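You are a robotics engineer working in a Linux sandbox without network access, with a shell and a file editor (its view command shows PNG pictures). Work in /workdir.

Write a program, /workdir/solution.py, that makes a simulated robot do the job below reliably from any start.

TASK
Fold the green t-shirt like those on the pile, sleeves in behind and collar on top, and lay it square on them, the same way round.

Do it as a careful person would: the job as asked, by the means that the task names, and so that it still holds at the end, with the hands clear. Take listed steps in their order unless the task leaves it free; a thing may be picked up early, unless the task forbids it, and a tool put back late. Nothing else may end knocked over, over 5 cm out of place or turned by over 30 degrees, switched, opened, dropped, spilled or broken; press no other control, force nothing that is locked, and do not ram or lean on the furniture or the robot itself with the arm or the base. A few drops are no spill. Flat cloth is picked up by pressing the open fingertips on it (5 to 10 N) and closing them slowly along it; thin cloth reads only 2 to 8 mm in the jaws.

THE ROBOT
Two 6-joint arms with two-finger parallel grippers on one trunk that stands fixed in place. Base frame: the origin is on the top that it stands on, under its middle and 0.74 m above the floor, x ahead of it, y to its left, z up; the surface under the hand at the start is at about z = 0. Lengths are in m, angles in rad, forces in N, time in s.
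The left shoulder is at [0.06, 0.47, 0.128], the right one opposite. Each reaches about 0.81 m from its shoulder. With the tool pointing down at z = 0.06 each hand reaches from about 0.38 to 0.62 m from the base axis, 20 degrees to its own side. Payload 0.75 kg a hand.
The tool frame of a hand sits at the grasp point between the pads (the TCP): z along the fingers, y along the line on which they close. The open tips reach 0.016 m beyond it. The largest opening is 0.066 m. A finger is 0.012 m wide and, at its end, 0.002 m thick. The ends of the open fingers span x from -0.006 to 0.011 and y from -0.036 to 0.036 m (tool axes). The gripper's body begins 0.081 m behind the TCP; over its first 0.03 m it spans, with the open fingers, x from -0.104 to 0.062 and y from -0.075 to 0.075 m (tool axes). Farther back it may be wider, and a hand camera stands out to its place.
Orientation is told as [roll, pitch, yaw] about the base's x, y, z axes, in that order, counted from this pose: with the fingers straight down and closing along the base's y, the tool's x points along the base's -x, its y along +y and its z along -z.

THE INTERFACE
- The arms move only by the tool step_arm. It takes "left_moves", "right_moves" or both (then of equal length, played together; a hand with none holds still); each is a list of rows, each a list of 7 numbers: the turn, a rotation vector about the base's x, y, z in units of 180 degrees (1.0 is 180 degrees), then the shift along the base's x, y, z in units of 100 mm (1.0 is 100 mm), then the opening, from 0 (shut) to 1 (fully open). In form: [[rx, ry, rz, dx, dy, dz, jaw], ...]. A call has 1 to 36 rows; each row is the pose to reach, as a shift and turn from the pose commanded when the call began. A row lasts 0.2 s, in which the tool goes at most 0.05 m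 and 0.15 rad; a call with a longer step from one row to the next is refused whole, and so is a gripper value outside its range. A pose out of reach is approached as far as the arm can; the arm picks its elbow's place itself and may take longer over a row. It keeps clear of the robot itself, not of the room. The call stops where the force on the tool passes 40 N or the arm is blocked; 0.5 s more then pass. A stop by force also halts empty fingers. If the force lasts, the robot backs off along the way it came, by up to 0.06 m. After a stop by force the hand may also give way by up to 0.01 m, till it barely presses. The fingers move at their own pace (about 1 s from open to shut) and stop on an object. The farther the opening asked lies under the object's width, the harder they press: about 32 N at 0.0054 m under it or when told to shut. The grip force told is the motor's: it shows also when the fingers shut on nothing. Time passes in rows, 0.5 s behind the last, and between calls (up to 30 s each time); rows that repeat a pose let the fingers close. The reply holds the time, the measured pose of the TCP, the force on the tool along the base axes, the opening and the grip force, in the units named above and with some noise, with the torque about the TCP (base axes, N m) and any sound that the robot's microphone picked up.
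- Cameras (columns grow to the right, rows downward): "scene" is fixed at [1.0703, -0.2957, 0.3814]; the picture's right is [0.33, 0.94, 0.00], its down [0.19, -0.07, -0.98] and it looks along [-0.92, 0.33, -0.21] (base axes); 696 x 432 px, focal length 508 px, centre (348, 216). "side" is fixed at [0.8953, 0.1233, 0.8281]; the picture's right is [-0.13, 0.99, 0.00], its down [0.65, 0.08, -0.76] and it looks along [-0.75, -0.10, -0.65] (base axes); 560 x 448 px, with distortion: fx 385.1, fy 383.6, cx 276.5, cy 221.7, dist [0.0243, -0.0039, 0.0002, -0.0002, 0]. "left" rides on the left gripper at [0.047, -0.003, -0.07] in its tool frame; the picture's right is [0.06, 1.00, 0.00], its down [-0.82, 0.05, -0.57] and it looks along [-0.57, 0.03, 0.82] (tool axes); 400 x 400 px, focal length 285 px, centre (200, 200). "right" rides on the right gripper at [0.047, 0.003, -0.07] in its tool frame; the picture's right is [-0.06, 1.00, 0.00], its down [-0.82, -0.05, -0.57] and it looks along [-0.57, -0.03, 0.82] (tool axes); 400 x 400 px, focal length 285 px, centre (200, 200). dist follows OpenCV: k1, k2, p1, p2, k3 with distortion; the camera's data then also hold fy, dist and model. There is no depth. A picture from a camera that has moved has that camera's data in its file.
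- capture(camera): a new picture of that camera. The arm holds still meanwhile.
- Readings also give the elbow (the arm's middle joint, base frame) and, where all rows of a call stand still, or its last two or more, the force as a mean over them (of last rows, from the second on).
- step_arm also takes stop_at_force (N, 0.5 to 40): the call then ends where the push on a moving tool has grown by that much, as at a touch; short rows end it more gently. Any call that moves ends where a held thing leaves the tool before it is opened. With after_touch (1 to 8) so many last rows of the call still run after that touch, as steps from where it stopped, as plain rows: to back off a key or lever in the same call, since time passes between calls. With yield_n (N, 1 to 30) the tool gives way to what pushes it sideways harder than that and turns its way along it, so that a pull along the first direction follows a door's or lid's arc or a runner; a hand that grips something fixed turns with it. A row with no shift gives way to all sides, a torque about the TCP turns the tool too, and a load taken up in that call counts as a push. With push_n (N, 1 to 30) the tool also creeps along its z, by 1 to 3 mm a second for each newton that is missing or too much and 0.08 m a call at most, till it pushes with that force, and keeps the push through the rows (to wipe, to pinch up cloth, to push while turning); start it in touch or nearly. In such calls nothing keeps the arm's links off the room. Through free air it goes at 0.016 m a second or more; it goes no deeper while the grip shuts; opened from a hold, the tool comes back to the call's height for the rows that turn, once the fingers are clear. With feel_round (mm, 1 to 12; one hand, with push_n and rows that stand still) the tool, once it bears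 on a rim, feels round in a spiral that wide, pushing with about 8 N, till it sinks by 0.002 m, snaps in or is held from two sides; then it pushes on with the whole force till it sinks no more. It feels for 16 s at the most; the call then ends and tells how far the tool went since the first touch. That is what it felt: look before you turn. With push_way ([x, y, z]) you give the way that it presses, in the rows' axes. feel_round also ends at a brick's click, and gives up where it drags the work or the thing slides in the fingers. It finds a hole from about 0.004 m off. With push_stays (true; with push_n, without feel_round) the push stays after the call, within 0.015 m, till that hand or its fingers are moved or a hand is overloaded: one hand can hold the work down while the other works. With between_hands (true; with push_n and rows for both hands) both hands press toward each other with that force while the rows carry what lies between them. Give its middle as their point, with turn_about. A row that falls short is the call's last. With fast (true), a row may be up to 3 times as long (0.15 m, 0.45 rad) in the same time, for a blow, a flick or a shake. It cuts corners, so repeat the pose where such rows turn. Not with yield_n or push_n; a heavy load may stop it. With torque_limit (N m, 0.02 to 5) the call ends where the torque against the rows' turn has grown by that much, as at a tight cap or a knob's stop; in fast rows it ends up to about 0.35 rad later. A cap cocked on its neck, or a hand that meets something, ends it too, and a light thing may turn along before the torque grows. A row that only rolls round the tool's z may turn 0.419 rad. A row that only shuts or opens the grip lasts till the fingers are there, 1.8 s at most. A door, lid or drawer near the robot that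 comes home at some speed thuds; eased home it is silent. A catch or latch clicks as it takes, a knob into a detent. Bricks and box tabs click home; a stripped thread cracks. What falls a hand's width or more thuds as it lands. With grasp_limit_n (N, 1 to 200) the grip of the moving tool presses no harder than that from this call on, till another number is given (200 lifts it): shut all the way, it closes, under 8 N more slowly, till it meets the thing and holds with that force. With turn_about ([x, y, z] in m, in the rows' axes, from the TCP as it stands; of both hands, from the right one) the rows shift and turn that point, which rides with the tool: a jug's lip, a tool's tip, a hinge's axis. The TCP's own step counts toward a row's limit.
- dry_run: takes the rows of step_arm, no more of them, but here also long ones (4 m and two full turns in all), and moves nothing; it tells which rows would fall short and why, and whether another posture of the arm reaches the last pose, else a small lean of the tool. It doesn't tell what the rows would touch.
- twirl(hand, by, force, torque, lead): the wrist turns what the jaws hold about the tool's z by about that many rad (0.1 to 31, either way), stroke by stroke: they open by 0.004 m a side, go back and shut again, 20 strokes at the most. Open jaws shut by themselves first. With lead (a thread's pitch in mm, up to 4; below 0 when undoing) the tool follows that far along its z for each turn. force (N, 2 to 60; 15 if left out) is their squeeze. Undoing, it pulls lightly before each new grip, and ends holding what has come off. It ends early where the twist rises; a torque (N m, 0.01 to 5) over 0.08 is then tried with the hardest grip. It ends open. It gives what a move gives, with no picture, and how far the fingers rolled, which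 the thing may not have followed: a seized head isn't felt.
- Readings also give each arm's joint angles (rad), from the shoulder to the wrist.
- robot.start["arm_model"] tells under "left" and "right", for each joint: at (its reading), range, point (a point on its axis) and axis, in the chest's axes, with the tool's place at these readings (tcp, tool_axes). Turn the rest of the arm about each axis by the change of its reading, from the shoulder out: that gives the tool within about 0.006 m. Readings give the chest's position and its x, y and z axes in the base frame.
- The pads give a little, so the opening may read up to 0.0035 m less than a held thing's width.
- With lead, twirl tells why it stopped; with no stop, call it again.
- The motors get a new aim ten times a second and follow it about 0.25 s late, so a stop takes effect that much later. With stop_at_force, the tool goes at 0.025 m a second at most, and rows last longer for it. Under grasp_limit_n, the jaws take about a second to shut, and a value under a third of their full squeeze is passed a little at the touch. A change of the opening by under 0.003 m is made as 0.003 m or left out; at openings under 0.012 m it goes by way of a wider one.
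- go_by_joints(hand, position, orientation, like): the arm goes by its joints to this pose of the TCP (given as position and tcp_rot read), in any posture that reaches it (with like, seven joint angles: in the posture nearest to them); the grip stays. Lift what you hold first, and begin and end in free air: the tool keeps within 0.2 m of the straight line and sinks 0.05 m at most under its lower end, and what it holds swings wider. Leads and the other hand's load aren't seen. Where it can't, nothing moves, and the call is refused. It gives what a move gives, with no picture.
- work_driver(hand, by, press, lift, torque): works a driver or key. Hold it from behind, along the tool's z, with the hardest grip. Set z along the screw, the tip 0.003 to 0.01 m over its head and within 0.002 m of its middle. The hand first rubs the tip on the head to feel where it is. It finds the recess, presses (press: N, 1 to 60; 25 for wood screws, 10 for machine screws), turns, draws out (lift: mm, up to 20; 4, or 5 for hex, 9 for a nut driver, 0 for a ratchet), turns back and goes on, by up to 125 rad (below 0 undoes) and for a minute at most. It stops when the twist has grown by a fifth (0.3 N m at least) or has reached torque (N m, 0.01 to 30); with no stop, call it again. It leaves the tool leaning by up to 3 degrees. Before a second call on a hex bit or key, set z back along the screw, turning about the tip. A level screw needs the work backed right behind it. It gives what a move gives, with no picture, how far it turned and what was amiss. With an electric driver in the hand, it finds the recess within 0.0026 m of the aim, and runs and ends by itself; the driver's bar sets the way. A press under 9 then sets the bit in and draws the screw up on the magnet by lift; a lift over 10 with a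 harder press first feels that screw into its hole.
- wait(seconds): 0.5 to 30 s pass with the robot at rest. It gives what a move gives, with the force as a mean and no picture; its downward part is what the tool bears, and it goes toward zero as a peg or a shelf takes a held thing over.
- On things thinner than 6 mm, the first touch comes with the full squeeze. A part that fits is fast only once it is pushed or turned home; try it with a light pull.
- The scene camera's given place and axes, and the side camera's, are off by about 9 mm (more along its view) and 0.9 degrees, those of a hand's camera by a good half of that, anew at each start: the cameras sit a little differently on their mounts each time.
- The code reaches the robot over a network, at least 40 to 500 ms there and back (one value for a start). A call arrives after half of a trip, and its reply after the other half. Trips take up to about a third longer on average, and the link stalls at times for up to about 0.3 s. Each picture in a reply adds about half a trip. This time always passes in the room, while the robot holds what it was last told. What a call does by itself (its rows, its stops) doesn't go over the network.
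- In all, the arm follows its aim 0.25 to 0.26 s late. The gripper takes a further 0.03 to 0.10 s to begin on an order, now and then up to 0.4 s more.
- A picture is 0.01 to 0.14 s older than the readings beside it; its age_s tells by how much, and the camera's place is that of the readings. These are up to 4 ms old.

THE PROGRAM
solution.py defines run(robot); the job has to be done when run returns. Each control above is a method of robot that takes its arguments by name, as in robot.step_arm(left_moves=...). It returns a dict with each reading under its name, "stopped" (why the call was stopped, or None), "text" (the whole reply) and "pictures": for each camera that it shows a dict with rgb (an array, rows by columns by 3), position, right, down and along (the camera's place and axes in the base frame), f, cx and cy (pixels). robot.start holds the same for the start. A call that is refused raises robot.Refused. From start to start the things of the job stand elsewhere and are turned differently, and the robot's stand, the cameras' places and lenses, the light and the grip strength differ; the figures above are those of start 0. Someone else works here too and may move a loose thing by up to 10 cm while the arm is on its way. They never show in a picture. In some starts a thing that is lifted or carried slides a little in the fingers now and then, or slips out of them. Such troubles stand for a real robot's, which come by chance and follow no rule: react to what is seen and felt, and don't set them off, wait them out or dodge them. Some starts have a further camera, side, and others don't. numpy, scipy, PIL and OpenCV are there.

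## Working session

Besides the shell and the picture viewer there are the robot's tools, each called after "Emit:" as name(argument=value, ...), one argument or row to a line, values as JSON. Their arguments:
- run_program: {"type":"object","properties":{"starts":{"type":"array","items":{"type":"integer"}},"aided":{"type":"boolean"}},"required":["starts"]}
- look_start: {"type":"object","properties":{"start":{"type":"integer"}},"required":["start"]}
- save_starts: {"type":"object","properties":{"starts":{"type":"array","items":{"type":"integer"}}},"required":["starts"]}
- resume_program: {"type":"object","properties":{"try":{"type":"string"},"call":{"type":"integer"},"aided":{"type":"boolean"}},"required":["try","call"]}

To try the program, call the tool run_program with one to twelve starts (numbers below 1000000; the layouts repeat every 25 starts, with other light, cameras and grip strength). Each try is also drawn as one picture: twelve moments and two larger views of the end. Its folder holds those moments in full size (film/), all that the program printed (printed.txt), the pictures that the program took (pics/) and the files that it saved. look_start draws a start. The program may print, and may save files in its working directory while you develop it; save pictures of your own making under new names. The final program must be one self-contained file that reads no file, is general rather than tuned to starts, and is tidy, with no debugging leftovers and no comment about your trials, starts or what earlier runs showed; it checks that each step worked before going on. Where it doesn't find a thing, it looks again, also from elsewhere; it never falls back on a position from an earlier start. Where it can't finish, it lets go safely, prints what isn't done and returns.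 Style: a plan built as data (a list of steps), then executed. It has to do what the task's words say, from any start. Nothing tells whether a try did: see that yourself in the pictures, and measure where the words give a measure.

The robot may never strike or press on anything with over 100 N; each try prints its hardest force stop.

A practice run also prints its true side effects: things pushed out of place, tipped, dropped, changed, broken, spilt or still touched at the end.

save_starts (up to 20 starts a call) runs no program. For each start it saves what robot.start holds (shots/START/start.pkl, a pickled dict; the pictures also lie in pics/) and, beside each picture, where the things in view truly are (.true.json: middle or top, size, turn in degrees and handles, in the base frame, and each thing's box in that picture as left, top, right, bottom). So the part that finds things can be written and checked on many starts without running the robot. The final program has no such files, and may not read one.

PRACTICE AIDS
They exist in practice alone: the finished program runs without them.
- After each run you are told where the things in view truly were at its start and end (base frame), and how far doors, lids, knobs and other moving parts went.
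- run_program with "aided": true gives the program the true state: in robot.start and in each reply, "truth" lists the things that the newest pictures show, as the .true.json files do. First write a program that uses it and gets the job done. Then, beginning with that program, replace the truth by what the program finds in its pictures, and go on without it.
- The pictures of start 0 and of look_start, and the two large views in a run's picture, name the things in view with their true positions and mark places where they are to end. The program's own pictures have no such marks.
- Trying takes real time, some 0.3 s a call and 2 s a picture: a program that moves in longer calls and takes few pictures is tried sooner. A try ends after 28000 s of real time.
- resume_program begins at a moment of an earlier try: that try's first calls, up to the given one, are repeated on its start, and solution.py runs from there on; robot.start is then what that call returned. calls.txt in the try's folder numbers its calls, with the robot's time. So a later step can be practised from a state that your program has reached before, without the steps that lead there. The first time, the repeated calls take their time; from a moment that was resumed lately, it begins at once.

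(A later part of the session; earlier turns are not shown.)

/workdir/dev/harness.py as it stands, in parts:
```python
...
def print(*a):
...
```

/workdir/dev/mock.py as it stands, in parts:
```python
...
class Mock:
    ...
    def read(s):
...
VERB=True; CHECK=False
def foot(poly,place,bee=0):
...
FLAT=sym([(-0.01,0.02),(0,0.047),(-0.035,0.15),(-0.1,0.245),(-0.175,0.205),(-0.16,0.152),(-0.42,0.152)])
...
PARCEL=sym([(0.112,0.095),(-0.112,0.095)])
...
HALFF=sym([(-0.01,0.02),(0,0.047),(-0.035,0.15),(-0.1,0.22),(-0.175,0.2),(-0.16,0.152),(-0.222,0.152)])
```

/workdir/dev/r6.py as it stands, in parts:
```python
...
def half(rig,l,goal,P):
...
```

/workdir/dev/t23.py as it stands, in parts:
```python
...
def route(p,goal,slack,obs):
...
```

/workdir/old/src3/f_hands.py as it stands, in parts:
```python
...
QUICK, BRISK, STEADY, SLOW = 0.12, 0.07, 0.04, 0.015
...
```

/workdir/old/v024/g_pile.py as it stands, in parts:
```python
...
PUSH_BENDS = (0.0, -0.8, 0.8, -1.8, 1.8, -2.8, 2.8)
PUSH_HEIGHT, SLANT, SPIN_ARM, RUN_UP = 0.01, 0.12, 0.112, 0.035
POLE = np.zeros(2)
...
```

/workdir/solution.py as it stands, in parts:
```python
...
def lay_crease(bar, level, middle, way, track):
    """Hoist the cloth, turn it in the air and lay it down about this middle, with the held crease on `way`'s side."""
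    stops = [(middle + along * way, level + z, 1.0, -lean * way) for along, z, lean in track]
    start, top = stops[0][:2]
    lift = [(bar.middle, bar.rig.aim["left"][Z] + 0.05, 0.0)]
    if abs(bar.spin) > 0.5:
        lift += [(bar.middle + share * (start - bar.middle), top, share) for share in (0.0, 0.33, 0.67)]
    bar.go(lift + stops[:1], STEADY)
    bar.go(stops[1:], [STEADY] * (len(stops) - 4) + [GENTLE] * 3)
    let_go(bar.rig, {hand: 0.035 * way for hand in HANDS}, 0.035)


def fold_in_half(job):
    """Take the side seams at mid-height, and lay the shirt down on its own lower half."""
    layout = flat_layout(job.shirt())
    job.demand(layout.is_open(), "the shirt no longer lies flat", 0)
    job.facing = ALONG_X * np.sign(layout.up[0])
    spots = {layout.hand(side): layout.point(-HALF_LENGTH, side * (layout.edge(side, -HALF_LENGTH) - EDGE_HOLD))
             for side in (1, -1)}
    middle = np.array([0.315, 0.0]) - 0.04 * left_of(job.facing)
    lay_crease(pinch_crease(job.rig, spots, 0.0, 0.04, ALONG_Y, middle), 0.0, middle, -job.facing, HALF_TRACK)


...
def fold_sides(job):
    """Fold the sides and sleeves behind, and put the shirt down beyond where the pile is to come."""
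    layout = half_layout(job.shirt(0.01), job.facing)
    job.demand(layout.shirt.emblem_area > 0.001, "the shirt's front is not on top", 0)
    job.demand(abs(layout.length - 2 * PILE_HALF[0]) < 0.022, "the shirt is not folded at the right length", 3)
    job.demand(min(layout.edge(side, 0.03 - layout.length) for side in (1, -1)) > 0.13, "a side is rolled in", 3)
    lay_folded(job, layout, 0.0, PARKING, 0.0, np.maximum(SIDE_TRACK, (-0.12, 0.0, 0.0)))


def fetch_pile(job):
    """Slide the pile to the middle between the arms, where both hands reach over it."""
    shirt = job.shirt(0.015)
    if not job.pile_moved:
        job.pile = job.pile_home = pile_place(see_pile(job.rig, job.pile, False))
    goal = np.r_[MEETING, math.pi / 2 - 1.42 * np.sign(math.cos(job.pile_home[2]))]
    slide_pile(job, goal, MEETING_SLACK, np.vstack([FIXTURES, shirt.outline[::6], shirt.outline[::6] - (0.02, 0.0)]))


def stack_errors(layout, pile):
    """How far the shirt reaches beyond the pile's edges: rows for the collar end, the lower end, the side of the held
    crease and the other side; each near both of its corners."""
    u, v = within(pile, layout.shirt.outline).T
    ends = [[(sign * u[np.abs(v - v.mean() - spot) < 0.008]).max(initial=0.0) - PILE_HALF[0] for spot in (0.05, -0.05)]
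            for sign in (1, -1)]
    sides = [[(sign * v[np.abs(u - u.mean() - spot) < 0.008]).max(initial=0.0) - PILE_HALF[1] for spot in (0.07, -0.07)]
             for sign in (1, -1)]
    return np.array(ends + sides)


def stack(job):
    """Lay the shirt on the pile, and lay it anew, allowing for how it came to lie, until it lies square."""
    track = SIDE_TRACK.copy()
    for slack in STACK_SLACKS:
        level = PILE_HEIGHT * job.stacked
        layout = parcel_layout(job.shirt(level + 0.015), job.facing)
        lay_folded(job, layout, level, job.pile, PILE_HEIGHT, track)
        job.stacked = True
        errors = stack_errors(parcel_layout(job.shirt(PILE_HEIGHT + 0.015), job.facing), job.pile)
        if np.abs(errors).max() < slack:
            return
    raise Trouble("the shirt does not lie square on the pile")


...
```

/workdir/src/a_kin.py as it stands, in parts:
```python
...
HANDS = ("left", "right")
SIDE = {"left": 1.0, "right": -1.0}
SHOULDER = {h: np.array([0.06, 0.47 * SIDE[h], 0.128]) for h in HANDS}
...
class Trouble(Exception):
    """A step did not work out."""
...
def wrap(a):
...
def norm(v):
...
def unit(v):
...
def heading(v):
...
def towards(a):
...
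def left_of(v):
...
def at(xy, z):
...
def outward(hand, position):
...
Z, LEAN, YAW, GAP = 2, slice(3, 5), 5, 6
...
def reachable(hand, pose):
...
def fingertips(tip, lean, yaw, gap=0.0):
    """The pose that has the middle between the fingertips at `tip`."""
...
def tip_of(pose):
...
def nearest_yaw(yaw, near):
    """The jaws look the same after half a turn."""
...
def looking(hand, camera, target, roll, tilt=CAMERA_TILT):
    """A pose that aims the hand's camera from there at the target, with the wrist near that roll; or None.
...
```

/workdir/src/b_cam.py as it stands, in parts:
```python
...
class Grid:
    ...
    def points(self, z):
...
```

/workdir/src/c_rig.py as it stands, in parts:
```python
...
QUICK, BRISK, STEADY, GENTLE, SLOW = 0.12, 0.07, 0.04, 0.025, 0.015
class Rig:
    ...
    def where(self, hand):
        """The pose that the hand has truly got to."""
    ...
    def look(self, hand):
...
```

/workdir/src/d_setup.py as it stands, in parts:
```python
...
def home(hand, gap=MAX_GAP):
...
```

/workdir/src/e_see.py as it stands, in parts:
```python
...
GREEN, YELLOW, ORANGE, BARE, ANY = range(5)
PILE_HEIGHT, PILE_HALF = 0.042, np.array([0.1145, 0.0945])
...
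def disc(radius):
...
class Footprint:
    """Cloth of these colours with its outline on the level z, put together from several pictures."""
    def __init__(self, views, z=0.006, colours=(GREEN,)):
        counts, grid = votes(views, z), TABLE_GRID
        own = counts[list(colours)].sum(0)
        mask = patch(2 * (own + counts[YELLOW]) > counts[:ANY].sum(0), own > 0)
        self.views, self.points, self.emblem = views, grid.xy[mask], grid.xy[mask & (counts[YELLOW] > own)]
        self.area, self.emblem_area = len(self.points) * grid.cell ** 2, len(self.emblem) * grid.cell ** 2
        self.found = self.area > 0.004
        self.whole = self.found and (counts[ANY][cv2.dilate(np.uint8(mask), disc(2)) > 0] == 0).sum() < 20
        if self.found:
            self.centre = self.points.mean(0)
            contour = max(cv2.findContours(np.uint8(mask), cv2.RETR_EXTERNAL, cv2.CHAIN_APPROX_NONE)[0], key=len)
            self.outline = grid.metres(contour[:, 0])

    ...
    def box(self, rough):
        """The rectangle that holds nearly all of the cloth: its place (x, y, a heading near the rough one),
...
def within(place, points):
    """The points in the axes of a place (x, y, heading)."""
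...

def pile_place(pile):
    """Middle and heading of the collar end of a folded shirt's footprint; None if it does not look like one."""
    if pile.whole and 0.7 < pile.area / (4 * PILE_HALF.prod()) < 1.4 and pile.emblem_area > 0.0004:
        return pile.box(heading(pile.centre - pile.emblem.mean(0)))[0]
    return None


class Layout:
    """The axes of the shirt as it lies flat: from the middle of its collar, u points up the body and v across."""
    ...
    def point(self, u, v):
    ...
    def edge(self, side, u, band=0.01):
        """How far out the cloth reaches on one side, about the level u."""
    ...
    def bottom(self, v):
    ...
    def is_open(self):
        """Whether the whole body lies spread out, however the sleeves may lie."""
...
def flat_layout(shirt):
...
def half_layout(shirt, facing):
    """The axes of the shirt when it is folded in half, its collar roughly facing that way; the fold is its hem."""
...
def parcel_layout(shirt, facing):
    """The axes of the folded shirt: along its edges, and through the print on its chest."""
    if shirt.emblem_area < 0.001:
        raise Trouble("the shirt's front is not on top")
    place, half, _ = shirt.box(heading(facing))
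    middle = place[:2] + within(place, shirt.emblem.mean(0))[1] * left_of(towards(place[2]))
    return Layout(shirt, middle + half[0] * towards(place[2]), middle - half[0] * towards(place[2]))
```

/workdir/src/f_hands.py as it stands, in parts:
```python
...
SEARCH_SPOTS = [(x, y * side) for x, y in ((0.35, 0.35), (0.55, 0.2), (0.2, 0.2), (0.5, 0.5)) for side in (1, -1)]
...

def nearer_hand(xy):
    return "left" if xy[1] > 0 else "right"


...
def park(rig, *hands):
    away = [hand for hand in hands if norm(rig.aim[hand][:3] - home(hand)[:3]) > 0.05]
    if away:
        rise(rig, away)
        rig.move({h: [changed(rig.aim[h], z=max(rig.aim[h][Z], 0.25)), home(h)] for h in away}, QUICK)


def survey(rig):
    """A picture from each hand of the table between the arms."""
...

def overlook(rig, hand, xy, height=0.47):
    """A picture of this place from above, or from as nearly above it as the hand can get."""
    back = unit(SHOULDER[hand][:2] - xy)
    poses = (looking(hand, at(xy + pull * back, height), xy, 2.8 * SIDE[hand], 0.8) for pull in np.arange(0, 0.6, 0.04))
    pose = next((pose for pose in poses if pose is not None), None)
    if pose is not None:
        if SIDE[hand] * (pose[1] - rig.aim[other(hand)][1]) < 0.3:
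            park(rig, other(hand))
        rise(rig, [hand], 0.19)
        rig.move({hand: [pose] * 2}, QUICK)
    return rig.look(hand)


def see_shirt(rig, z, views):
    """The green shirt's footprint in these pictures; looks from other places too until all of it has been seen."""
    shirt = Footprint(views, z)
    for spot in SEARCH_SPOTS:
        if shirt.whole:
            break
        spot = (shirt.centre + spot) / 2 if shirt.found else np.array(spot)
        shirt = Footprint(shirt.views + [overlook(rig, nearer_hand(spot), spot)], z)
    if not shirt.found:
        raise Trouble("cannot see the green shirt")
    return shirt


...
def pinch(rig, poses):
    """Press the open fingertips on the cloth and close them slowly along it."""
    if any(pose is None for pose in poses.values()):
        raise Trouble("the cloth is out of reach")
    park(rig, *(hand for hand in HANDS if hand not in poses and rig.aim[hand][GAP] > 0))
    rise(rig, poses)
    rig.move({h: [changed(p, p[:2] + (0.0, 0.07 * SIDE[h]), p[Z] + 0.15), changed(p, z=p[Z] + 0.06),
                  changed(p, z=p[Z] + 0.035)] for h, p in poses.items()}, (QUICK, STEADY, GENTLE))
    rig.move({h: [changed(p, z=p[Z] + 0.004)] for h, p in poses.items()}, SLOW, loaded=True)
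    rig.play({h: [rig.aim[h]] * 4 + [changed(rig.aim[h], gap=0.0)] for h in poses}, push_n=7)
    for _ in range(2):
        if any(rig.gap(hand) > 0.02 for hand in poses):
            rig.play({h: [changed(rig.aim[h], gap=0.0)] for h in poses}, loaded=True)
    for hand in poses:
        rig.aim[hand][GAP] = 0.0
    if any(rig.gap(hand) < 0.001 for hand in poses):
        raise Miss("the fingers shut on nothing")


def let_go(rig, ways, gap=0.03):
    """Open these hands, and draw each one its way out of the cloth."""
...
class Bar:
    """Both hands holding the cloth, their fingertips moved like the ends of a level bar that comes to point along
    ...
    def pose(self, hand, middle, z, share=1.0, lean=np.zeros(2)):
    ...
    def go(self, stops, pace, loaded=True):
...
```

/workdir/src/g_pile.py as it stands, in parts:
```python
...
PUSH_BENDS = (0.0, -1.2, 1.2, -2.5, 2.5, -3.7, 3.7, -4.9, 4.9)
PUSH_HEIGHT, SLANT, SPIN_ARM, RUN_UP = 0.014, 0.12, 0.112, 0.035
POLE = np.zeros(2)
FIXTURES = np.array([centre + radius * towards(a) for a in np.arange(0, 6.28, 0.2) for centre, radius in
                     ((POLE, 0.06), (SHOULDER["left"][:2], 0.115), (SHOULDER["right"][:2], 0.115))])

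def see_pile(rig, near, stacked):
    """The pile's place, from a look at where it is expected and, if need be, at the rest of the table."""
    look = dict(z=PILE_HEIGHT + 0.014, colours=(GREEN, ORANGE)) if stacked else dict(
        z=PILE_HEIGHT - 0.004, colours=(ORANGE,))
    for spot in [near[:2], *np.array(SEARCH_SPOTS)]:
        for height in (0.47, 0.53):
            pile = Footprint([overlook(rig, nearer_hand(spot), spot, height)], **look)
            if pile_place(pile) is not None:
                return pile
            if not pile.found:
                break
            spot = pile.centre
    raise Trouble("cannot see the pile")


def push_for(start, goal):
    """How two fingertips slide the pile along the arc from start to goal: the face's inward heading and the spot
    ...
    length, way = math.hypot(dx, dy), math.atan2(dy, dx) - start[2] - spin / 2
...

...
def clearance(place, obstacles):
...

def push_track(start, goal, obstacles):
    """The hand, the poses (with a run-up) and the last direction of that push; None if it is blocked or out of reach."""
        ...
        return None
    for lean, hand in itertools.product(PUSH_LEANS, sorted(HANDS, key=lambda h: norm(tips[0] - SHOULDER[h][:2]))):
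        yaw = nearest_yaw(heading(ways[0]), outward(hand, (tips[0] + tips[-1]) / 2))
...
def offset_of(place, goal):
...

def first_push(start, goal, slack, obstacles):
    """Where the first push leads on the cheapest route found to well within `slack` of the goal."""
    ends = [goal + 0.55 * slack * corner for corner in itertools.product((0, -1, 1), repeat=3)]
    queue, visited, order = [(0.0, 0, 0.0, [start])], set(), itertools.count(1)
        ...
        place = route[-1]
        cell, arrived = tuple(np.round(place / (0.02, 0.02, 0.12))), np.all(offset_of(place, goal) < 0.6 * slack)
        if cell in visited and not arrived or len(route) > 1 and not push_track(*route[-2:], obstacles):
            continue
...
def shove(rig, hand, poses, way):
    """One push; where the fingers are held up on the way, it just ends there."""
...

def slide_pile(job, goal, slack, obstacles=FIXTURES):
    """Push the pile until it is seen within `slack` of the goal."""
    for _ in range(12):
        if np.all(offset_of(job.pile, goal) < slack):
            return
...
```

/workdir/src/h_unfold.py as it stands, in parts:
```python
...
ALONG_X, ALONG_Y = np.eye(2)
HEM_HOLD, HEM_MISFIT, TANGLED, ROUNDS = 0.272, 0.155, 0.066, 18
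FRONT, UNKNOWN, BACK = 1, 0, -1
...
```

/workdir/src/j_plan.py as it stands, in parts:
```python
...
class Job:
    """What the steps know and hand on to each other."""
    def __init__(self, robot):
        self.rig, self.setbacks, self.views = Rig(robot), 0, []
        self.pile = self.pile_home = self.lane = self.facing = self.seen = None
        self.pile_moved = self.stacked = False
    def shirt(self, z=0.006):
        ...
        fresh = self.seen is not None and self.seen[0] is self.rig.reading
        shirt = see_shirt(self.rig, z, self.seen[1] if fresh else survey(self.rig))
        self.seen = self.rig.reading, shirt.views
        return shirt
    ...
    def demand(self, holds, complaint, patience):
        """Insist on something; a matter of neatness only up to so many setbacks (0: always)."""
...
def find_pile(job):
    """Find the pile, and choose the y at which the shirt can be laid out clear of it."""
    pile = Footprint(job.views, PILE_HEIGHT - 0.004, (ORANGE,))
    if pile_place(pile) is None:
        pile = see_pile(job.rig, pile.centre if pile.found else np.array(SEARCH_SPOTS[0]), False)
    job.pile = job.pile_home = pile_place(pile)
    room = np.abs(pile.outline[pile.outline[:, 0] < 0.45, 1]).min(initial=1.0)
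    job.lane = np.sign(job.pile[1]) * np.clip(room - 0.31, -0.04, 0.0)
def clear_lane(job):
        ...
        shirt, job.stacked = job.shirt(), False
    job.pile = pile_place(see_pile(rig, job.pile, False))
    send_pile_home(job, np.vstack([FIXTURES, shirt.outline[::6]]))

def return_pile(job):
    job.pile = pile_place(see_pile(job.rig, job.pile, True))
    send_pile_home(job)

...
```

```bash
cd /workdir && cp old/v024/g_pile.py src/ && python - <<'E'
def sub(p,a,b,n=1):
    s=open(p).read(); assert s.count(a)>=1,(p,a); open(p,'w').write(s.replace(a,b))
f='src/f_hands.py'
sub(f,'''def nearer_hand(xy):
    return "left" if xy[1] > 0 else "right"
''','''def free_hands(rig):
    return [hand for hand in HANDS if rig.aim[hand][GAP] > 0]


def nearest(hands, xy):
    return min(hands, key=lambda hand: norm(xy - SHOULDER[hand][:2]))
''')
sub(f,'''    away = [hand for hand in hands if norm(rig.aim[hand][:3] - home(hand)[:3]) > 0.05]
''','''    """Take these hands out of the way, unless they hold the shirt."""
    away = [hand for hand in free_hands(rig) if hand in hands and norm(rig.aim[hand][:3] - home(hand)[:3]) > 0.05]
''')
sub(f,'''def overlook(rig, hand, xy, height=0.47):
    """A picture of this place from above, or from as nearly above it as the hand can get."""
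    back = unit(SHOULDER[hand][:2] - xy)
    poses = (looking(hand, at(xy + pull * back, height), xy, 2.8 * SIDE[hand], 0.8) for pull in np.arange(0, 0.6, 0.04))
''','''def overlook(rig, xy):
    """A picture of this place from above, or from as nearly above it as a free hand can get."""
    hand = nearest(free_hands(rig), xy)
    back = unit(SHOULDER[hand][:2] - xy)
    poses = (looking(hand, at(xy + pull * back, 0.53), xy, 2.8 * SIDE[hand], 0.8) for pull in np.arange(0, 0.6, 0.04))
''')
sub(f,'''def see_shirt(rig, z, views):
    """The green shirt's footprint in these pictures; looks from other places too until all of it has been seen."""
    shirt = Footprint(views, z)
    for spot in SEARCH_SPOTS:
        if shirt.whole:
            break
        spot = (shirt.centre + spot) / 2 if shirt.found else np.array(spot)
        shirt = Footprint(shirt.views + [overlook(rig, nearer_hand(spot), spot)], z)
    if not shirt.found:
        raise Trouble("cannot see the green shirt")
    return shirt
''','''def search(rig, views, z, colours=(GREEN,)):
    """The footprint of cloth in these pictures; looks from other places too until all of it has been seen."""
    cloth = Footprint(views, z, colours)
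    for spot in np.array(SEARCH_SPOTS):
        if cloth.whole:
            break
        spot = (cloth.centre + cloth.unseen) / 2 if cloth.found else spot
        cloth = Footprint(cloth.views + [overlook(rig, spot)], z, colours)
    if not cloth.found:
        raise Trouble("cannot see the " + ("pile" if ORANGE in colours else "green shirt"))
    return cloth
''')
sub(f,"park(rig, *(hand for hand in HANDS if hand not in poses and rig.aim[hand][GAP] > 0))","park(rig, *(hand for hand in HANDS if hand not in poses))")
e='src/e_see.py'
sub(e,'''        self.whole = self.found and (counts[ANY][cv2.dilate(np.uint8(mask), disc(2)) > 0] == 0).sum() < 20
        if self.found:
            self.centre = self.points.mean(0)
''','''        hidden = grid.xy[(cv2.dilate(np.uint8(mask), disc(2)) > 0) & (counts[ANY] == 0)]
        self.whole = self.found and len(hidden) < 20
        if self.found:
            self.centre, self.unseen = self.points.mean(0), hidden[len(hidden) // 2] if len(hidden) else None
''')
sub(e,'''def pile_place(pile):
    """Middle and heading of the collar end of a folded shirt's footprint; None if it does not look like one."""
    if pile.whole and 0.7 < pile.area / (4 * PILE_HALF.prod()) < 1.4 and pile.emblem_area > 0.0004:
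        return pile.box(heading(pile.centre - pile.emblem.mean(0)))[0]
    return None


''','')
g='src/g_pile.py'
sub(g,"RUN_UP = 0.01,","RUN_UP = 0.014,")
s=open(g).read(); a=s.index('def see_pile'); b=s.index('def push_for')
s=s[:a]+'''def see_pile(rig, views, stacked, rough=None):
    """The pile's place, and its footprint. Its collar end is the one away from the print, if not roughly known."""
    pile = search(rig, views, *((PILE_HEIGHT + 0.016, (GREEN, ORANGE)) if stacked else (PILE_HEIGHT - 0.004, (ORANGE,))))
    if not 0.6 < pile.area / (4 * PILE_HALF.prod()) < 1.6 or rough is None and pile.emblem_area < 0.0004:
        raise Trouble("cannot make out the pile")
    return pile.box(heading(pile.centre - pile.emblem.mean(0)) if rough is None else rough)[0], pile


def follow_pile(job, expected):
    job.pile = see_pile(job.rig, [overlook(job.rig, expected[:2])], job.stacked, expected[2])[0]


'''+s[b:]
s=s.replace("def push_track(start, goal, obstacles):","def push_track(start, goal, obstacles, hands):")
s=s.replace("sorted(HANDS, key=lambda h: norm(tips[0] - SHOULDER[h][:2]))","sorted(hands, key=lambda h: norm(tips[0] - SHOULDER[h][:2]))")
s=s.replace('''def first_push(start, goal, slack, obstacles):
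    """Where the first push leads on the cheapest route found to well within `slack` of the goal."""
    ends = [goal + 0.55 * slack * corner''','''def first_push(start, goal, slack, obstacles, hands):
    """Where the first push leads on the cheapest route found to within `slack` of the goal."""
    ends = [goal + 0.95 * slack * corner''')
s=s.replace("< 0.6 * slack)","< slack)").replace("push_track(*route[-2:], obstacles)","push_track(*route[-2:], obstacles, hands)")
a=s.index('def slide_pile')
s=s[:a]+'''def slide_pile(job, goal, slack, obstacles):
    """Push the pile until it is seen within `slack` of the goal, give or take the scatter of a push."""
    hands = free_hands(job.rig)
    for _ in range(12):
        if np.all(offset_of(job.pile, goal) < slack + PUSH_SCATTER):
            return
        stop = first_push(job.pile, goal, slack, obstacles, hands)
        job.pile_moved = True
        shove(job.rig, *push_track(job.pile, stop, obstacles, hands))
        follow_pile(job, stop)
    raise Trouble("the pile does not go where it is pushed")


def send_pile_home(job, obstacles=FIXTURES):
    """Slide the pile to where it stood, erring away from the arm's base."""
    goal = job.pile_home.copy()
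    while clearance(goal, FIXTURES) < 0.016:
        goal[:2] += 0.002 * unit(goal[:2] - SHOULDER[nearest(HANDS, goal[:2])][:2])
    slide_pile(job, goal, np.array([0.01, 0.01, 0.12]), obstacles)
    job.pile_moved = False
'''
s=s.replace("POLE = np.zeros(2)","PUSH_SCATTER = np.array([0.01, 0.012, 0.1])\nPOLE = np.zeros(2)")
open(g,'w').write(s)
sub('src/h_unfold.py',"HEM_HOLD, HEM_MISFIT, TANGLED, ROUNDS = 0.272,","HEM_HOLD, HEM_MISFIT, TANGLED, ROUNDS = 0.288,")
j='src/j_plan.py'
sub(j,'''        shirt = see_shirt(self.rig, z, self.seen[1] if fresh else survey(self.rig))
''','''        shirt = search(self.rig, self.seen[1] if fresh else survey(self.rig), z)
''')
sub(j,'''    pile = Footprint(job.views, PILE_HEIGHT - 0.004, (ORANGE,))
    if pile_place(pile) is None:
        pile = see_pile(job.rig, pile.centre if pile.found else np.array(SEARCH_SPOTS[0]), False)
    job.pile = job.pile_home = pile_place(pile)
''','''    views, job.views = job.views or survey(job.rig), []
    job.pile, pile = see_pile(job.rig, views, False)
    job.pile_home, job.side = job.pile, -np.sign(job.pile[1])
''')
sub(j,"    job.pile = pile_place(see_pile(rig, job.pile, False))\n","    follow_pile(job, job.pile)\n")
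sub(j,"    job.pile = pile_place(see_pile(job.rig, job.pile, True))\n","    follow_pile(job, job.pile)\n")
sub(j,"self.pile = self.pile_home = self.lane = self.facing = self.seen = None","self.pile = self.pile_home = self.side = self.lane = self.facing = self.length = self.seen = None")
E
cat > src/i_fold.py <<'E'


# ------------------------------------------------------- folding and stacking
# Both folds are made in the air: the shirt hangs from the two ends of a crease, and is laid down so that what is
# beyond the crease comes to lie behind the front. First the lower half goes behind, then both sides with the sleeves.
# From then on one hand keeps hold of the loose layers at the collar end, until the shirt lies well on the pile; the
# other, on the pile's side, lets go of the lower end to push and to look.

HALF_LENGTH, SIDE_CREASE = 0.22, 0.095
EDGE_HOLD, FOLD_HOLD, SHOULDER_HOLD = 0.012, 0.014, 0.028
PARKING, MEETING, MEETING_SLACK = np.array([0.585, 0.0]), np.array([0.315, -0.015, 0.3]), np.array([0.015, 0.015, 0.22])
# Tracks of the fingertips: how far toward the held crease from the middle of where the shirt is to lie, how high
# over it, and how much the fingers lean back. The side fold goes out to lay the far side down, and returns over it.
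HALF_TRACK = np.array([(-0.14, 0.285, 0.0), (-0.14, 0.225, 0.0), (-0.02, 0.11, 0.1), (0.07, 0.03, 0.4),
                       (0.108, 0.016, 0.4)])
SIDE_TRACK = np.array([(0.02, 0.365, 0.3), (0.02, 0.335, 0.3), (-0.11, 0.195, 0.6), (-0.145, 0.185, 0.7),
                       (-0.04, 0.11, 0.35), (0.045, 0.03, 0.3), (0.075, 0.02, 0.3)])
STACK_SLACKS = (0.012, 0.014, 0.016, 0.018, 0.02, 0.022)


def pinch_crease(rig, spots, level, gap, stations):
    """Pinch the ends of a crease with the free hands, closing across it, with room in the wrists to take it to each
    station: a place, and the way from the right hand to the left one there. Hands that are close lean toward each
    other to keep their bodies apart; more so where they face each other with their bulky sides."""
    span, yaws = spots["left"] - spots["right"], {}
    spins = np.unwrap([heading(span)] + [heading(line) for _, line in stations]) - heading(span)
    for hand in HANDS:
        outs = np.array([outward(hand, place) for place in [spots[hand]] + [place for place, _ in stations]])
        yaws[hand] = outs[0] + wrap(heading(SIDE[hand] * span) - outs[0])
        if np.abs(yaws[hand] + spins - outs).max() > 2.75:
            yaws[hand] = outs[0] + wrap(heading(-SIDE[hand] * span) - outs[0])
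        if hand not in free_hands(rig):
            yaws[hand] = rig.aim[hand][YAW]
    inward = {hand: SIDE[hand] * towards(yaws[hand]) @ span < 0 for hand in HANDS}
    slants = {hand: (norm(span) < 0.22) * (0.15 + 0.2 * inward[hand] + 0.12 * all(inward.values())) for hand in HANDS}
    poses = {}
    for hand in free_hands(rig):
        away, tip = towards(outward(hand, spots[hand])), at(spots[hand], level + 0.004)
        options = ((fingertips(tip, tilt * away - slant * SIDE[hand] * unit(span), yaws[hand], gap), slant)
                   for tilt in (0.0, 0.12, 0.24, 0.36)
                   for slant in slants[hand] + np.array([0, -0.05, 0.1, -0.1, 0.2, 0.3]))
        poses[hand], slants[hand] = next((option for option in options if reachable(hand, option[0])), (None, 0.0))
    pinch(rig, poses)
    return Bar(rig, stations[0][1], slants=slants.values())


def lay_crease(bar, level, middle, way, track):
    """Hoist the cloth, turn it in the air and lay it down about this middle, with the held crease on `way`'s side."""
    stops = [(middle + along * way, level + z, 1.0, -lean * way) for along, z, lean in track]
    start, top = stops[0][:2]
    lift = [(bar.middle, bar.rig.aim["left"][Z] + 0.05, 0.0)]
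    if abs(bar.spin) > 0.5:
        lift += [(bar.middle + share * (start - bar.middle), top, share) for share in (0.0, 0.33, 0.67)]
    bar.width += 0.012
    bar.go(lift + stops[:1], STEADY)
    bar.go(stops[1:], [STEADY] * (len(stops) - 4) + [GENTLE] * 3)


def fold_in_half(job):
    """Take the side seams at mid-height, and lay the shirt down on its own lower half."""
    layout = flat_layout(job.shirt())
    job.demand(layout.is_open(), "the shirt no longer lies flat", 0)
    job.facing = ALONG_X * np.sign(layout.up[0])
    spots = {layout.hand(side): layout.point(-HALF_LENGTH, side * (layout.edge(side, -HALF_LENGTH) - EDGE_HOLD))
             for side in (1, -1)}
    middle = np.array([0.295, 0.0]) - 0.04 * job.side * left_of(job.facing)
    lay_crease(pinch_crease(job.rig, spots, 0.0, 0.04, [(middle, ALONG_Y)]), 0.0, middle, -job.facing, HALF_TRACK)
    let_go(job.rig, {hand: -0.035 * job.facing for hand in HANDS}, 0.035)


def roles(job):
    """The hand for the collar end, and the one for the lower end."""
    return HANDS if job.side > 0 else HANDS[::-1]


def take_side_crease(job, layout, level, stations):
    """Pinch the ends of the crease that has one side and its sleeve beyond it."""
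    rig, side = job.rig, job.side
    inner = side * min(SIDE_CREASE, layout.edge(side, -layout.length / 2) - 0.025)
    ends = layout.top(inner) - SHOULDER_HOLD, layout.bottom(inner) + FOLD_HOLD
    spots = {hand: layout.point(u, side * min(SIDE_CREASE, layout.edge(side, u) - EDGE_HOLD))
             if hand in free_hands(rig) else tip_of(rig.where(hand))[:2] for hand, u in zip(roles(job), ends)}
    return pinch_crease(rig, spots, level, 0.048, stations)


def lay_folded(job, bar, middle, level, track):
    """Lay the shirt down from its side crease with both sides behind it, and free the hand at its lower end."""
    job.facing, way = job.side * bar.line, left_of(bar.line)
    lay_crease(bar, level, middle + (FOLD_HOLD + (bar.width - job.length) / 2) * job.facing, way, track)
    let_go(job.rig, {roles(job)[1]: 0.035 * way}, 0.035)


def fold_sides(job):
    """Fold the sides and sleeves behind, and put the shirt down beyond where the pile is to come."""
    layout = half_layout(job.shirt(0.01), job.facing)
    job.demand(layout.shirt.emblem_area > 0.001, "the shirt's front is not on top", 0)
    job.demand(abs(layout.length - 2 * PILE_HALF[0]) < 0.022, "the shirt is not folded at the right length", 3)
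    job.demand(min(layout.edge(side, 0.03 - layout.length) for side in (1, -1)) > 0.13, "a side is rolled in", 3)
    job.length = layout.length
    bar = take_side_crease(job, layout, 0.0, [(PARKING, ALONG_Y), (MEETING[:2], ALONG_X)])
    lay_folded(job, bar, PARKING, 0.0, np.maximum(SIDE_TRACK, (-0.12, 0.0, 0.0)))


def fetch_pile(job):
    """Slide the pile to the middle between the arms, where both hands reach over it."""
    follow_pile(job, job.pile)
    if not job.pile_moved:
        job.pile_home = job.pile
    parked = PARKING + np.array(list(itertools.product((-0.115, -0.05, 0.02, 0.09), np.linspace(-0.14, 0.14, 15))))
    goal = np.r_[MEETING[:2], nearest_yaw(MEETING[2], job.pile_home[2])]
    slide_pile(job, goal, MEETING_SLACK, np.vstack([FIXTURES, parked]))


def see_parcel(job, xy, level):
    """The axes of the folded shirt, which lies about there on this level."""
    views = survey(job.rig) if len(free_hands(job.rig)) > 1 else [overlook(job.rig, xy)]
    return parcel_layout(search(job.rig, views, level + 0.016), job.facing)


def stack_errors(layout, pile, side):
    """How far the shirt reaches beyond the pile's edges: rows for the collar end, the lower end, the side of the held
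    crease and the other side; each near both of its corners."""
    u, v = within(pile, layout.shirt.outline).T * [[1], [side]]
    ends = [[(sign * u[np.abs(v - v.mean() - spot) < 0.008]).max(initial=0.0) - PILE_HALF[0] for spot in (0.05, -0.05)]
            for sign in (1, -1)]
    sides = [[(sign * v[np.abs(u - u.mean() - spot) < 0.008]).max(initial=0.0) - PILE_HALF[1] for spot in (0.07, -0.07)]
             for sign in (1, -1)]
    return np.array(ends + sides)


def stack(job):
    """Lay the shirt on the pile, and lay it anew, allowing for how it came to lie, until it lies square."""
    line = job.side * towards(job.pile[2])
    layout = see_parcel(job, PARKING - (0.05, 0.0), 0.0)
    for count, slack in enumerate(STACK_SLACKS):
        bar = take_side_crease(job, layout, PILE_HEIGHT * job.stacked, [(job.pile[:2], line)])
        lay_folded(job, bar, job.pile[:2], PILE_HEIGHT, SIDE_TRACK)
        job.stacked = True
        layout = see_parcel(job, job.pile[:2], PILE_HEIGHT)
        if np.abs(stack_errors(layout, job.pile, job.side)).max() < slack:
            let_go(job.rig, {roles(job)[0]: 0.035 * left_of(line)}, 0.035)
            stack_errors(see_parcel(job, job.pile[:2], PILE_HEIGHT), job.pile, job.side)
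            return
    raise Trouble("the shirt does not lie square on the pile")
E
cat > dev/t21.py <<'E'
exec(open('/workdir/dev/mock.py').read()); VERB=False; CHECK=True
_fit=fitted; CL=[0,0]
def fitted(hand,pose):
    r=_fit(hand,pose); CL[0]=max(CL[0],abs(r[YAW]-pose[YAW])); CL[1]=max(CL[1],norm(r[:3]-pose[:3])); return r
def trial(name,job,f):
    m=job.rig.robot; m.log=[]; CL[:]=[0,0]; t=m.t
    try: f(job)
    except Trouble as e: print(name,"   TROUBLE",e); return
    L=np.array(m.log); print(name,'apart',L[:,0].round(3),'pole %.3f low %.3f'%(L[:,1].min(),L[:,2].min()),'clip',np.round(CL,3),'t %.0f'%(m.t-t),'leans',job.rig.aim['left'][LEAN].round(2),job.rig.aim['right'][LEAN].round(2))
def bee(f,pl): f.emblem=(pl[:2]-0.14*towards(pl[2]))[None]; f.emblem_area=0.003; return f
def parcel(pl): return parcel_layout(bee(foot(PARCEL,pl),pl+np.r_[0.11*towards(pl[2]),0]),towards(pl[2]))
def new(side):
    job=Job(Mock()); survey(job.rig); job.side=side; return job
for side in (1,-1):
  for a in (0,math.pi):
    job=new(side); pl=np.r_[(0.565 if a==0 else 0.18),0,a]; f=bee(foot(FLAT,pl),pl); job.shirt=lambda *a:f
    trial(f'side {side} half {a:.1f}',job,fold_in_half)
    for da,off in zip((0,0.1,-0.1,0,0),[(0,0,0),(0.025,0.027,0.32),(0.025,-0.027,-0.32),(-0.025,0.027,-0.32),(0.025,0.027,-0.32)]):
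        job=new(side); pl=np.r_[np.array([0.295,0])-0.04*side*left_of(towards(a))+0.111*towards(a),a+da]; f=bee(foot(HALFF,pl),pl); job.shirt=lambda *a:f; job.facing=towards(a)
        trial(f'  sides {da}',job,fold_sides)
        pile=MEETING+off+(0,0,math.pi*(side<0)); line=side*towards(pile[2])
        def g(job,lay,level): overlook(job.rig,lay.place[:2]-0.11*lay.up); lay_folded(job,take_side_crease(job,lay,level,[(pile[:2],line)]),pile[:2],PILE_HEIGHT,SIDE_TRACK)
        trial(f'     stack {pile}',job,lambda job:g(job,parcel(np.r_[PARKING,side*math.pi/2]),0))
        trial(f'     again',job,lambda job:g(job,parcel(pile),PILE_HEIGHT))
E
python dev/t21.py
```

```text
side 1 half 0.0 apart [0.14  0.14  0.14  0.146 0.12  0.12  0.115] pole 0.077 low 0.058 clip [0.414 0.   ] t 18 leans [0.4 0. ] [0.4 0. ]
  sides 0 apart [0.032 0.032 0.032 0.027 0.042 0.042 0.046] pole 0.046 low 0.046 clip [0 0] t 21 leans [ 0.3  -0.15] [0.3  0.35]
     stack [ 0.315 -0.015  0.3  ] apart [0.06  0.108 0.046 0.038 0.038 0.042 0.038 0.049 0.051] pole 0.057 low 0.046 clip [0 0] t 25 leans [-0.05 -0.33] [ 0.42 -0.18]
     again apart [0.068 0.092 0.063 0.06  0.06  0.063 0.065 0.071 0.073] pole 0.043 low 0.115 clip [0 0] t 22 leans [-0.05 -0.33] [ 0.25 -0.18]
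  sides 0.1 apart [0.032 0.032 0.032 0.028 0.042 0.042 0.046] pole 0.038 low 0.046 clip [0 0] t 21 leans [ 0.3  -0.15] [0.3  0.35]
     stack [0.34  0.012 0.62 ] apart [0.06  0.108 0.045 0.037 0.037 0.042 0.041 0.048 0.051] pole 0.057 low 0.046 clip [0 0] t 24 leans [ 0.05 -0.33] [ 0.46 -0.04]
     again apart [0.063 0.105 0.06  0.057 0.057 0.06  0.065 0.068 0.07 ] pole 0.043 low 0.115 clip [0 0] t 20 leans [ 0.05 -0.33] [ 0.3  -0.16]
  sides -0.1 apart [0.034 0.034 0.034 0.028 0.044 0.044 0.048] pole 0.052 low 0.046 clip [0 0] t 21 leans [ 0.3  -0.15] [0.3  0.35]
     stack [ 0.34  -0.042 -0.02 ] apart [0.062 0.109 0.046 0.039 0.039 0.044 0.022 0.05  0.054] pole 0.078 low 0.046 clip [0 0] t 26 leans [-0.16 -0.3 ] [ 0.4  -0.13]
     again apart [0.074 0.078 0.062 0.058 0.059 0.059 0.049 0.071 0.073] pole 0.073 low 0.115 clip [0 0] t 22 leans [-0.16 -0.3 ] [ 0.22 -0.07]
  sides 0 apart [0.032 0.032 0.032 0.027 0.042 0.042 0.046] pole 0.046 low 0.046 clip [0 0] t 21 leans [ 0.3  -0.15] [0.3  0.35]
     stack [ 0.29   0.012 -0.02 ] apart [0.06  0.108 0.046 0.038 0.038 0.042 0.04  0.058 0.061] pole 0.034 low 0.046 clip [0 0] t 26 leans [-0.16 -0.3 ] [0.43 0.1 ]
     again apart [0.079 0.089 0.062 0.058 0.058 0.063 0.066 0.075 0.077] pole 0.024 low 0.115 clip [0 0] t 22 leans [-0.16 -0.3 ] [0.24 0.14]
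  sides 0 apart [0.032 0.032 0.032 0.027 0.042 0.042 0.046] pole 0.046 low 0.046 clip [0 0] t 21 leans [ 0.3  -0.15] [0.3  0.35]
     stack [ 0.34   0.012 -0.02 ] apart [0.06  0.108 0.046 0.038 0.038 0.042 0.033 0.062 0.066] pole 0.067 low 0.046 clip [0 0] t 26 leans [-0.16 -0.3 ] [0.47 0.11]
     again apart [0.084 0.091 0.081 0.075 0.075 0.076 0.071 0.095 0.097] pole 0.046 low 0.091 clip [0 0] t 22 leans [-0.16 -0.3 ] [0.47 0.11]
side 1 half 3.1 apart [0.14  0.14  0.14  0.146 0.152 0.152 0.152] pole 0.091 low 0.068 clip [0 0] t 17 leans [-0.4  0. ] [-0.39  0.01]
  sides 0 apart [0.019 0.024 0.025 0.019 0.041 0.041 0.042] pole 0.043 low 0.035 clip [0 0] t 21 leans [ 0.3  -0.47] [0.3  0.42]
     stack [ 0.315 -0.015  0.3  ] apart [0.062 0.122 0.05  0.045 0.045 0.048 0.035 0.053 0.054] pole 0.037 low 0.035 clip [0 0] t 25 leans [-0.36 -0.43] [ 0.54 -0.15]
     again apart [0.075 0.098 0.057 0.062 0.066 0.06  0.043 0.058 0.057] pole 0.033 low 0.080 clip [0 0] t 22 leans [-0.25 -0.39] [ 0.25 -0.18]
  sides 0.1 apart [0.023 0.024 0.025 0.022 0.032 0.032 0.033] pole 0.052 low 0.035 clip [0 0] t 21 leans [ 0.3  -0.47] [0.3  0.37]
     stack [0.34  0.012 0.62 ] apart [0.052 0.119 0.047 0.042 0.042 0.045 0.037 0.05  0.052] pole 0.031 low 0.035 clip [0 0] t 24 leans [-0.21 -0.52] [0.56 0.03]
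     again apart [0.07  0.101 0.053 0.058 0.062 0.056 0.047 0.054 0.051] pole 0.021 low 0.080 clip [0 0] t 20 leans [-0.11 -0.45] [ 0.3  -0.16]
  sides -0.1 apart [0.03  0.032 0.033 0.027 0.039 0.039 0.041] pole 0.036 low 0.035 clip [0 0] t 21 leans [ 0.3  -0.47] [0.3  0.42]
     stack [ 0.34  -0.042 -0.02 ] apart [0.061 0.121 0.049 0.044 0.044 0.047 0.018 0.045 0.05 ] pole 0.053 low 0.035 clip [0.137 0.   ] t 28 leans [-0.43 -0.34] [ 0.51 -0.16]
     again apart [0.078 0.09  0.049 0.054 0.057 0.024 0.017 0.056 0.056] pole 0.073 low 0.082 clip [0 0] t 23 leans [-0.35 -0.3 ] [ 0.22 -0.07]
  sides 0 apart [0.019 0.024 0.025 0.019 0.041 0.041 0.042] pole 0.043 low 0.035 clip [0 0] t 21 leans [ 0.3  -0.47] [0.3  0.42]
     stack [ 0.29   0.012 -0.02 ] apart [0.062 0.122 0.05  0.045 0.045 0.048 0.032 0.062 0.065] pole 0.007 low 0.035 clip [0 0] t 26 leans [-0.48 -0.29] [0.55 0.08]
     again apart [0.083 0.095 0.057 0.061 0.065 0.047 0.04  0.064 0.059] pole 0.024 low 0.080 clip [0 0] t 22 leans [-0.36 -0.29] [0.24 0.14]
  sides 0 apart [0.019 0.024 0.025 0.019 0.041 0.041 0.042] pole 0.043 low 0.035 clip [0 0] t 21 leans [ 0.3  -0.47] [0.3  0.42]
     stack [ 0.34   0.012 -0.02 ] apart [0.062 0.122 0.05  0.045 0.045 0.048 0.018 0.066 0.069] pole 0.043 low 0.035 clip [0 0] t 26 leans [-0.48 -0.29] [0.58 0.09]
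     again apart [0.089 0.098 0.074 0.078 0.084 0.052 0.039 0.08  0.077] pole 0.046 low 0.080 clip [0 0] t 22 leans [-0.36 -0.29] [0.47 0.11]
side -1 half 0.0 apart [0.14  0.14  0.14  0.146 0.12  0.12  0.115] pole 0.077 low 0.058 clip [0.414 0.   ] t 18 leans [0.4 0. ] [0.4 0. ]
  sides 0 apart [0.037 0.037 0.037 0.036 0.043 0.043 0.046] pole 0.020 low 0.035 clip [0 0] t 21 leans [ 0.3  -0.47] [0.3  0.47]
     stack [ 0.315 -0.015  3.442] apart [0.066 0.12  0.047 0.052 0.057 0.05  0.035 0.048 0.045] pole 0.068 low 0.039 clip [0 0] t 27 leans [-0.05 -0.33] [ 0.42 -0.18]
     again apart [0.044 0.056 0.039 0.043 0.046 0.049 0.042 0.054 0.051] pole 0.063 low 0.090 clip [0 0] t 24 leans [-0.05 -0.33] [ 0.42 -0.18]
  sides 0.1 apart [0.038 0.039 0.039 0.035 0.045 0.045 0.048] pole 0.026 low 0.035 clip [0 0] t 21 leans [ 0.3  -0.47] [0.3  0.47]
     stack [0.34  0.012 3.762] apart [0.068 0.121 0.048 0.054 0.058 0.052 0.043 0.049 0.046] pole 0.083 low 0.039 clip [0 0] t 26 leans [ 0.05 -0.33] [ 0.46 -0.04]
     again apart [0.045 0.06  0.04  0.043 0.046 0.049 0.049 0.055 0.052] pole 0.078 low 0.090 clip [0 0] t 23 leans [ 0.05 -0.33] [ 0.46 -0.04]
  sides -0.1 apart [0.037 0.037 0.037 0.035 0.043 0.043 0.046] pole 0.011 low 0.035 clip [0 0] t 21 leans [ 0.3  -0.47] [0.3  0.47]
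     stack [ 0.34  -0.042  3.122] apart [0.066 0.12  0.046 0.052 0.056 0.05  0.008 0.048 0.045] pole 0.095 low 0.039 clip [0 0] t 29 leans [-0.16 -0.3 ] [ 0.35 -0.3 ]
     again apart [0.044 0.05  0.031 0.035 0.038 0.038 0.013 0.054 0.051] pole 0.091 low 0.090 clip [0 0] t 25 leans [-0.16 -0.3 ] [ 0.34 -0.31]
  sides 0 apart [0.037 0.037 0.037 0.036 0.043 0.043 0.046] pole 0.020 low 0.035 clip [0 0] t 21 leans [ 0.3  -0.47] [0.3  0.47]
     stack [0.29  0.012 3.122] apart [0.066 0.12  0.047 0.052 0.057 0.05  0.034 0.058 0.056] pole 0.050 low 0.039 clip [0 0] t 28 leans [-0.16 -0.3 ] [ 0.41 -0.06]
     again apart [0.052 0.066 0.046 0.051 0.056 0.055 0.042 0.064 0.063] pole 0.045 low 0.094 clip [0 0] t 24 leans [-0.16 -0.3 ] [ 0.4  -0.07]
  sides 0 apart [0.037 0.037 0.037 0.036 0.043 0.043 0.046] pole 0.020 low 0.035 clip [0 0] t 21 leans [ 0.3  -0.47] [0.3  0.47]
     stack [0.34  0.012 3.122] apart [0.066 0.12  0.047 0.052 0.057 0.05  0.028 0.063 0.061] pole 0.082 low 0.039 clip [0 0] t 28 leans [-0.16 -0.3 ] [ 0.44 -0.03]
     again apart [0.056 0.067 0.05  0.056 0.061 0.053 0.035 0.069 0.067] pole 0.078 low 0.092 clip [0 0] t 23 leans [-0.16 -0.3 ] [ 0.43 -0.04]
side -1 half 3.1 apart [0.14  0.14  0.14  0.146 0.152 0.152 0.152] pole 0.091 low 0.068 clip [0 0] t 17 leans [-0.39 -0.01] [-0.4  0. ]
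  sides 0 apart [0.034 0.034 0.034 0.039 0.043 0.043 0.04 ] pole 0.069 low 0.046 clip [0 0] t 21 leans [ 0.3  -0.15] [0.3  0.35]
     stack [ 0.315 -0.015  3.442] apart [0.04  0.084 0.033 0.037 0.041 0.043 0.036 0.049 0.046] pole 0.067 low 0.049 clip [0 0] t 29 leans [-0.05 -0.33] [ 0.42 -0.18]
     again apart [0.045 0.057 0.039 0.043 0.046 0.049 0.042 0.055 0.052] pole 0.063 low 0.090 clip [0 0] t 24 leans [-0.05 -0.33] [ 0.42 -0.18]
  sides 0.1 apart [0.034 0.034 0.034 0.025 0.044 0.044 0.04 ] pole 0.061 low 0.046 clip [0 0] t 21 leans [ 0.3  -0.15] [0.3  0.35]
     stack [0.34  0.012 3.762] apart [0.04  0.084 0.033 0.037 0.041 0.043 0.043 0.049 0.046] pole 0.083 low 0.049 clip [0 0] t 28 leans [ 0.05 -0.33] [ 0.46 -0.04]
     again apart [0.045 0.06  0.04  0.043 0.046 0.049 0.049 0.055 0.052] pole 0.078 low 0.090 clip [0 0] t 23 leans [ 0.05 -0.33] [ 0.46 -0.04]
  sides -0.1 apart [0.032 0.032 0.032 0.024 0.042 0.042 0.039] pole 0.077 low 0.046 clip [0 0] t 21 leans [ 0.3  -0.15] [0.3  0.35]
     stack [ 0.34  -0.042  3.122] apart [0.038 0.083 0.031 0.035 0.039 0.041 0.008 0.048 0.045] pole 0.095 low 0.049 clip [0 0] t 30 leans [-0.16 -0.3 ] [ 0.35 -0.3 ]
     again apart [0.044 0.05  0.031 0.035 0.038 0.038 0.013 0.054 0.051] pole 0.091 low 0.090 clip [0 0] t 24 leans [-0.16 -0.3 ] [ 0.34 -0.31]
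  sides 0 apart [0.034 0.034 0.034 0.039 0.043 0.043 0.04 ] pole 0.069 low 0.046 clip [0 0] t 21 leans [ 0.3  -0.15] [0.3  0.35]
     stack [0.29  0.012 3.122] apart [0.04  0.084 0.033 0.037 0.041 0.043 0.035 0.059 0.057] pole 0.050 low 0.049 clip [0 0] t 30 leans [-0.16 -0.3 ] [ 0.41 -0.06]
     again apart [0.052 0.067 0.046 0.052 0.056 0.056 0.042 0.064 0.063] pole 0.045 low 0.094 clip [0 0] t 24 leans [-0.16 -0.3 ] [ 0.4  -0.07]
  sides 0 apart [0.034 0.034 0.034 0.039 0.043 0.043 0.04 ] pole 0.069 low 0.046 clip [0 0] t 21 leans [ 0.3  -0.15] [0.3  0.35]
     stack [0.34  0.012 3.122] apart [0.04  0.084 0.033 0.037 0.041 0.043 0.029 0.064 0.062] pole 0.082 low 0.049 clip [0 0] t 30 leans [-0.16 -0.3 ] [ 0.44 -0.03]
     again apart [0.057 0.068 0.051 0.056 0.061 0.053 0.035 0.069 0.068] pole 0.079 low 0.092 clip [0 0] t 24 leans [-0.16 -0.3 ] [ 0.43 -0.04]
```

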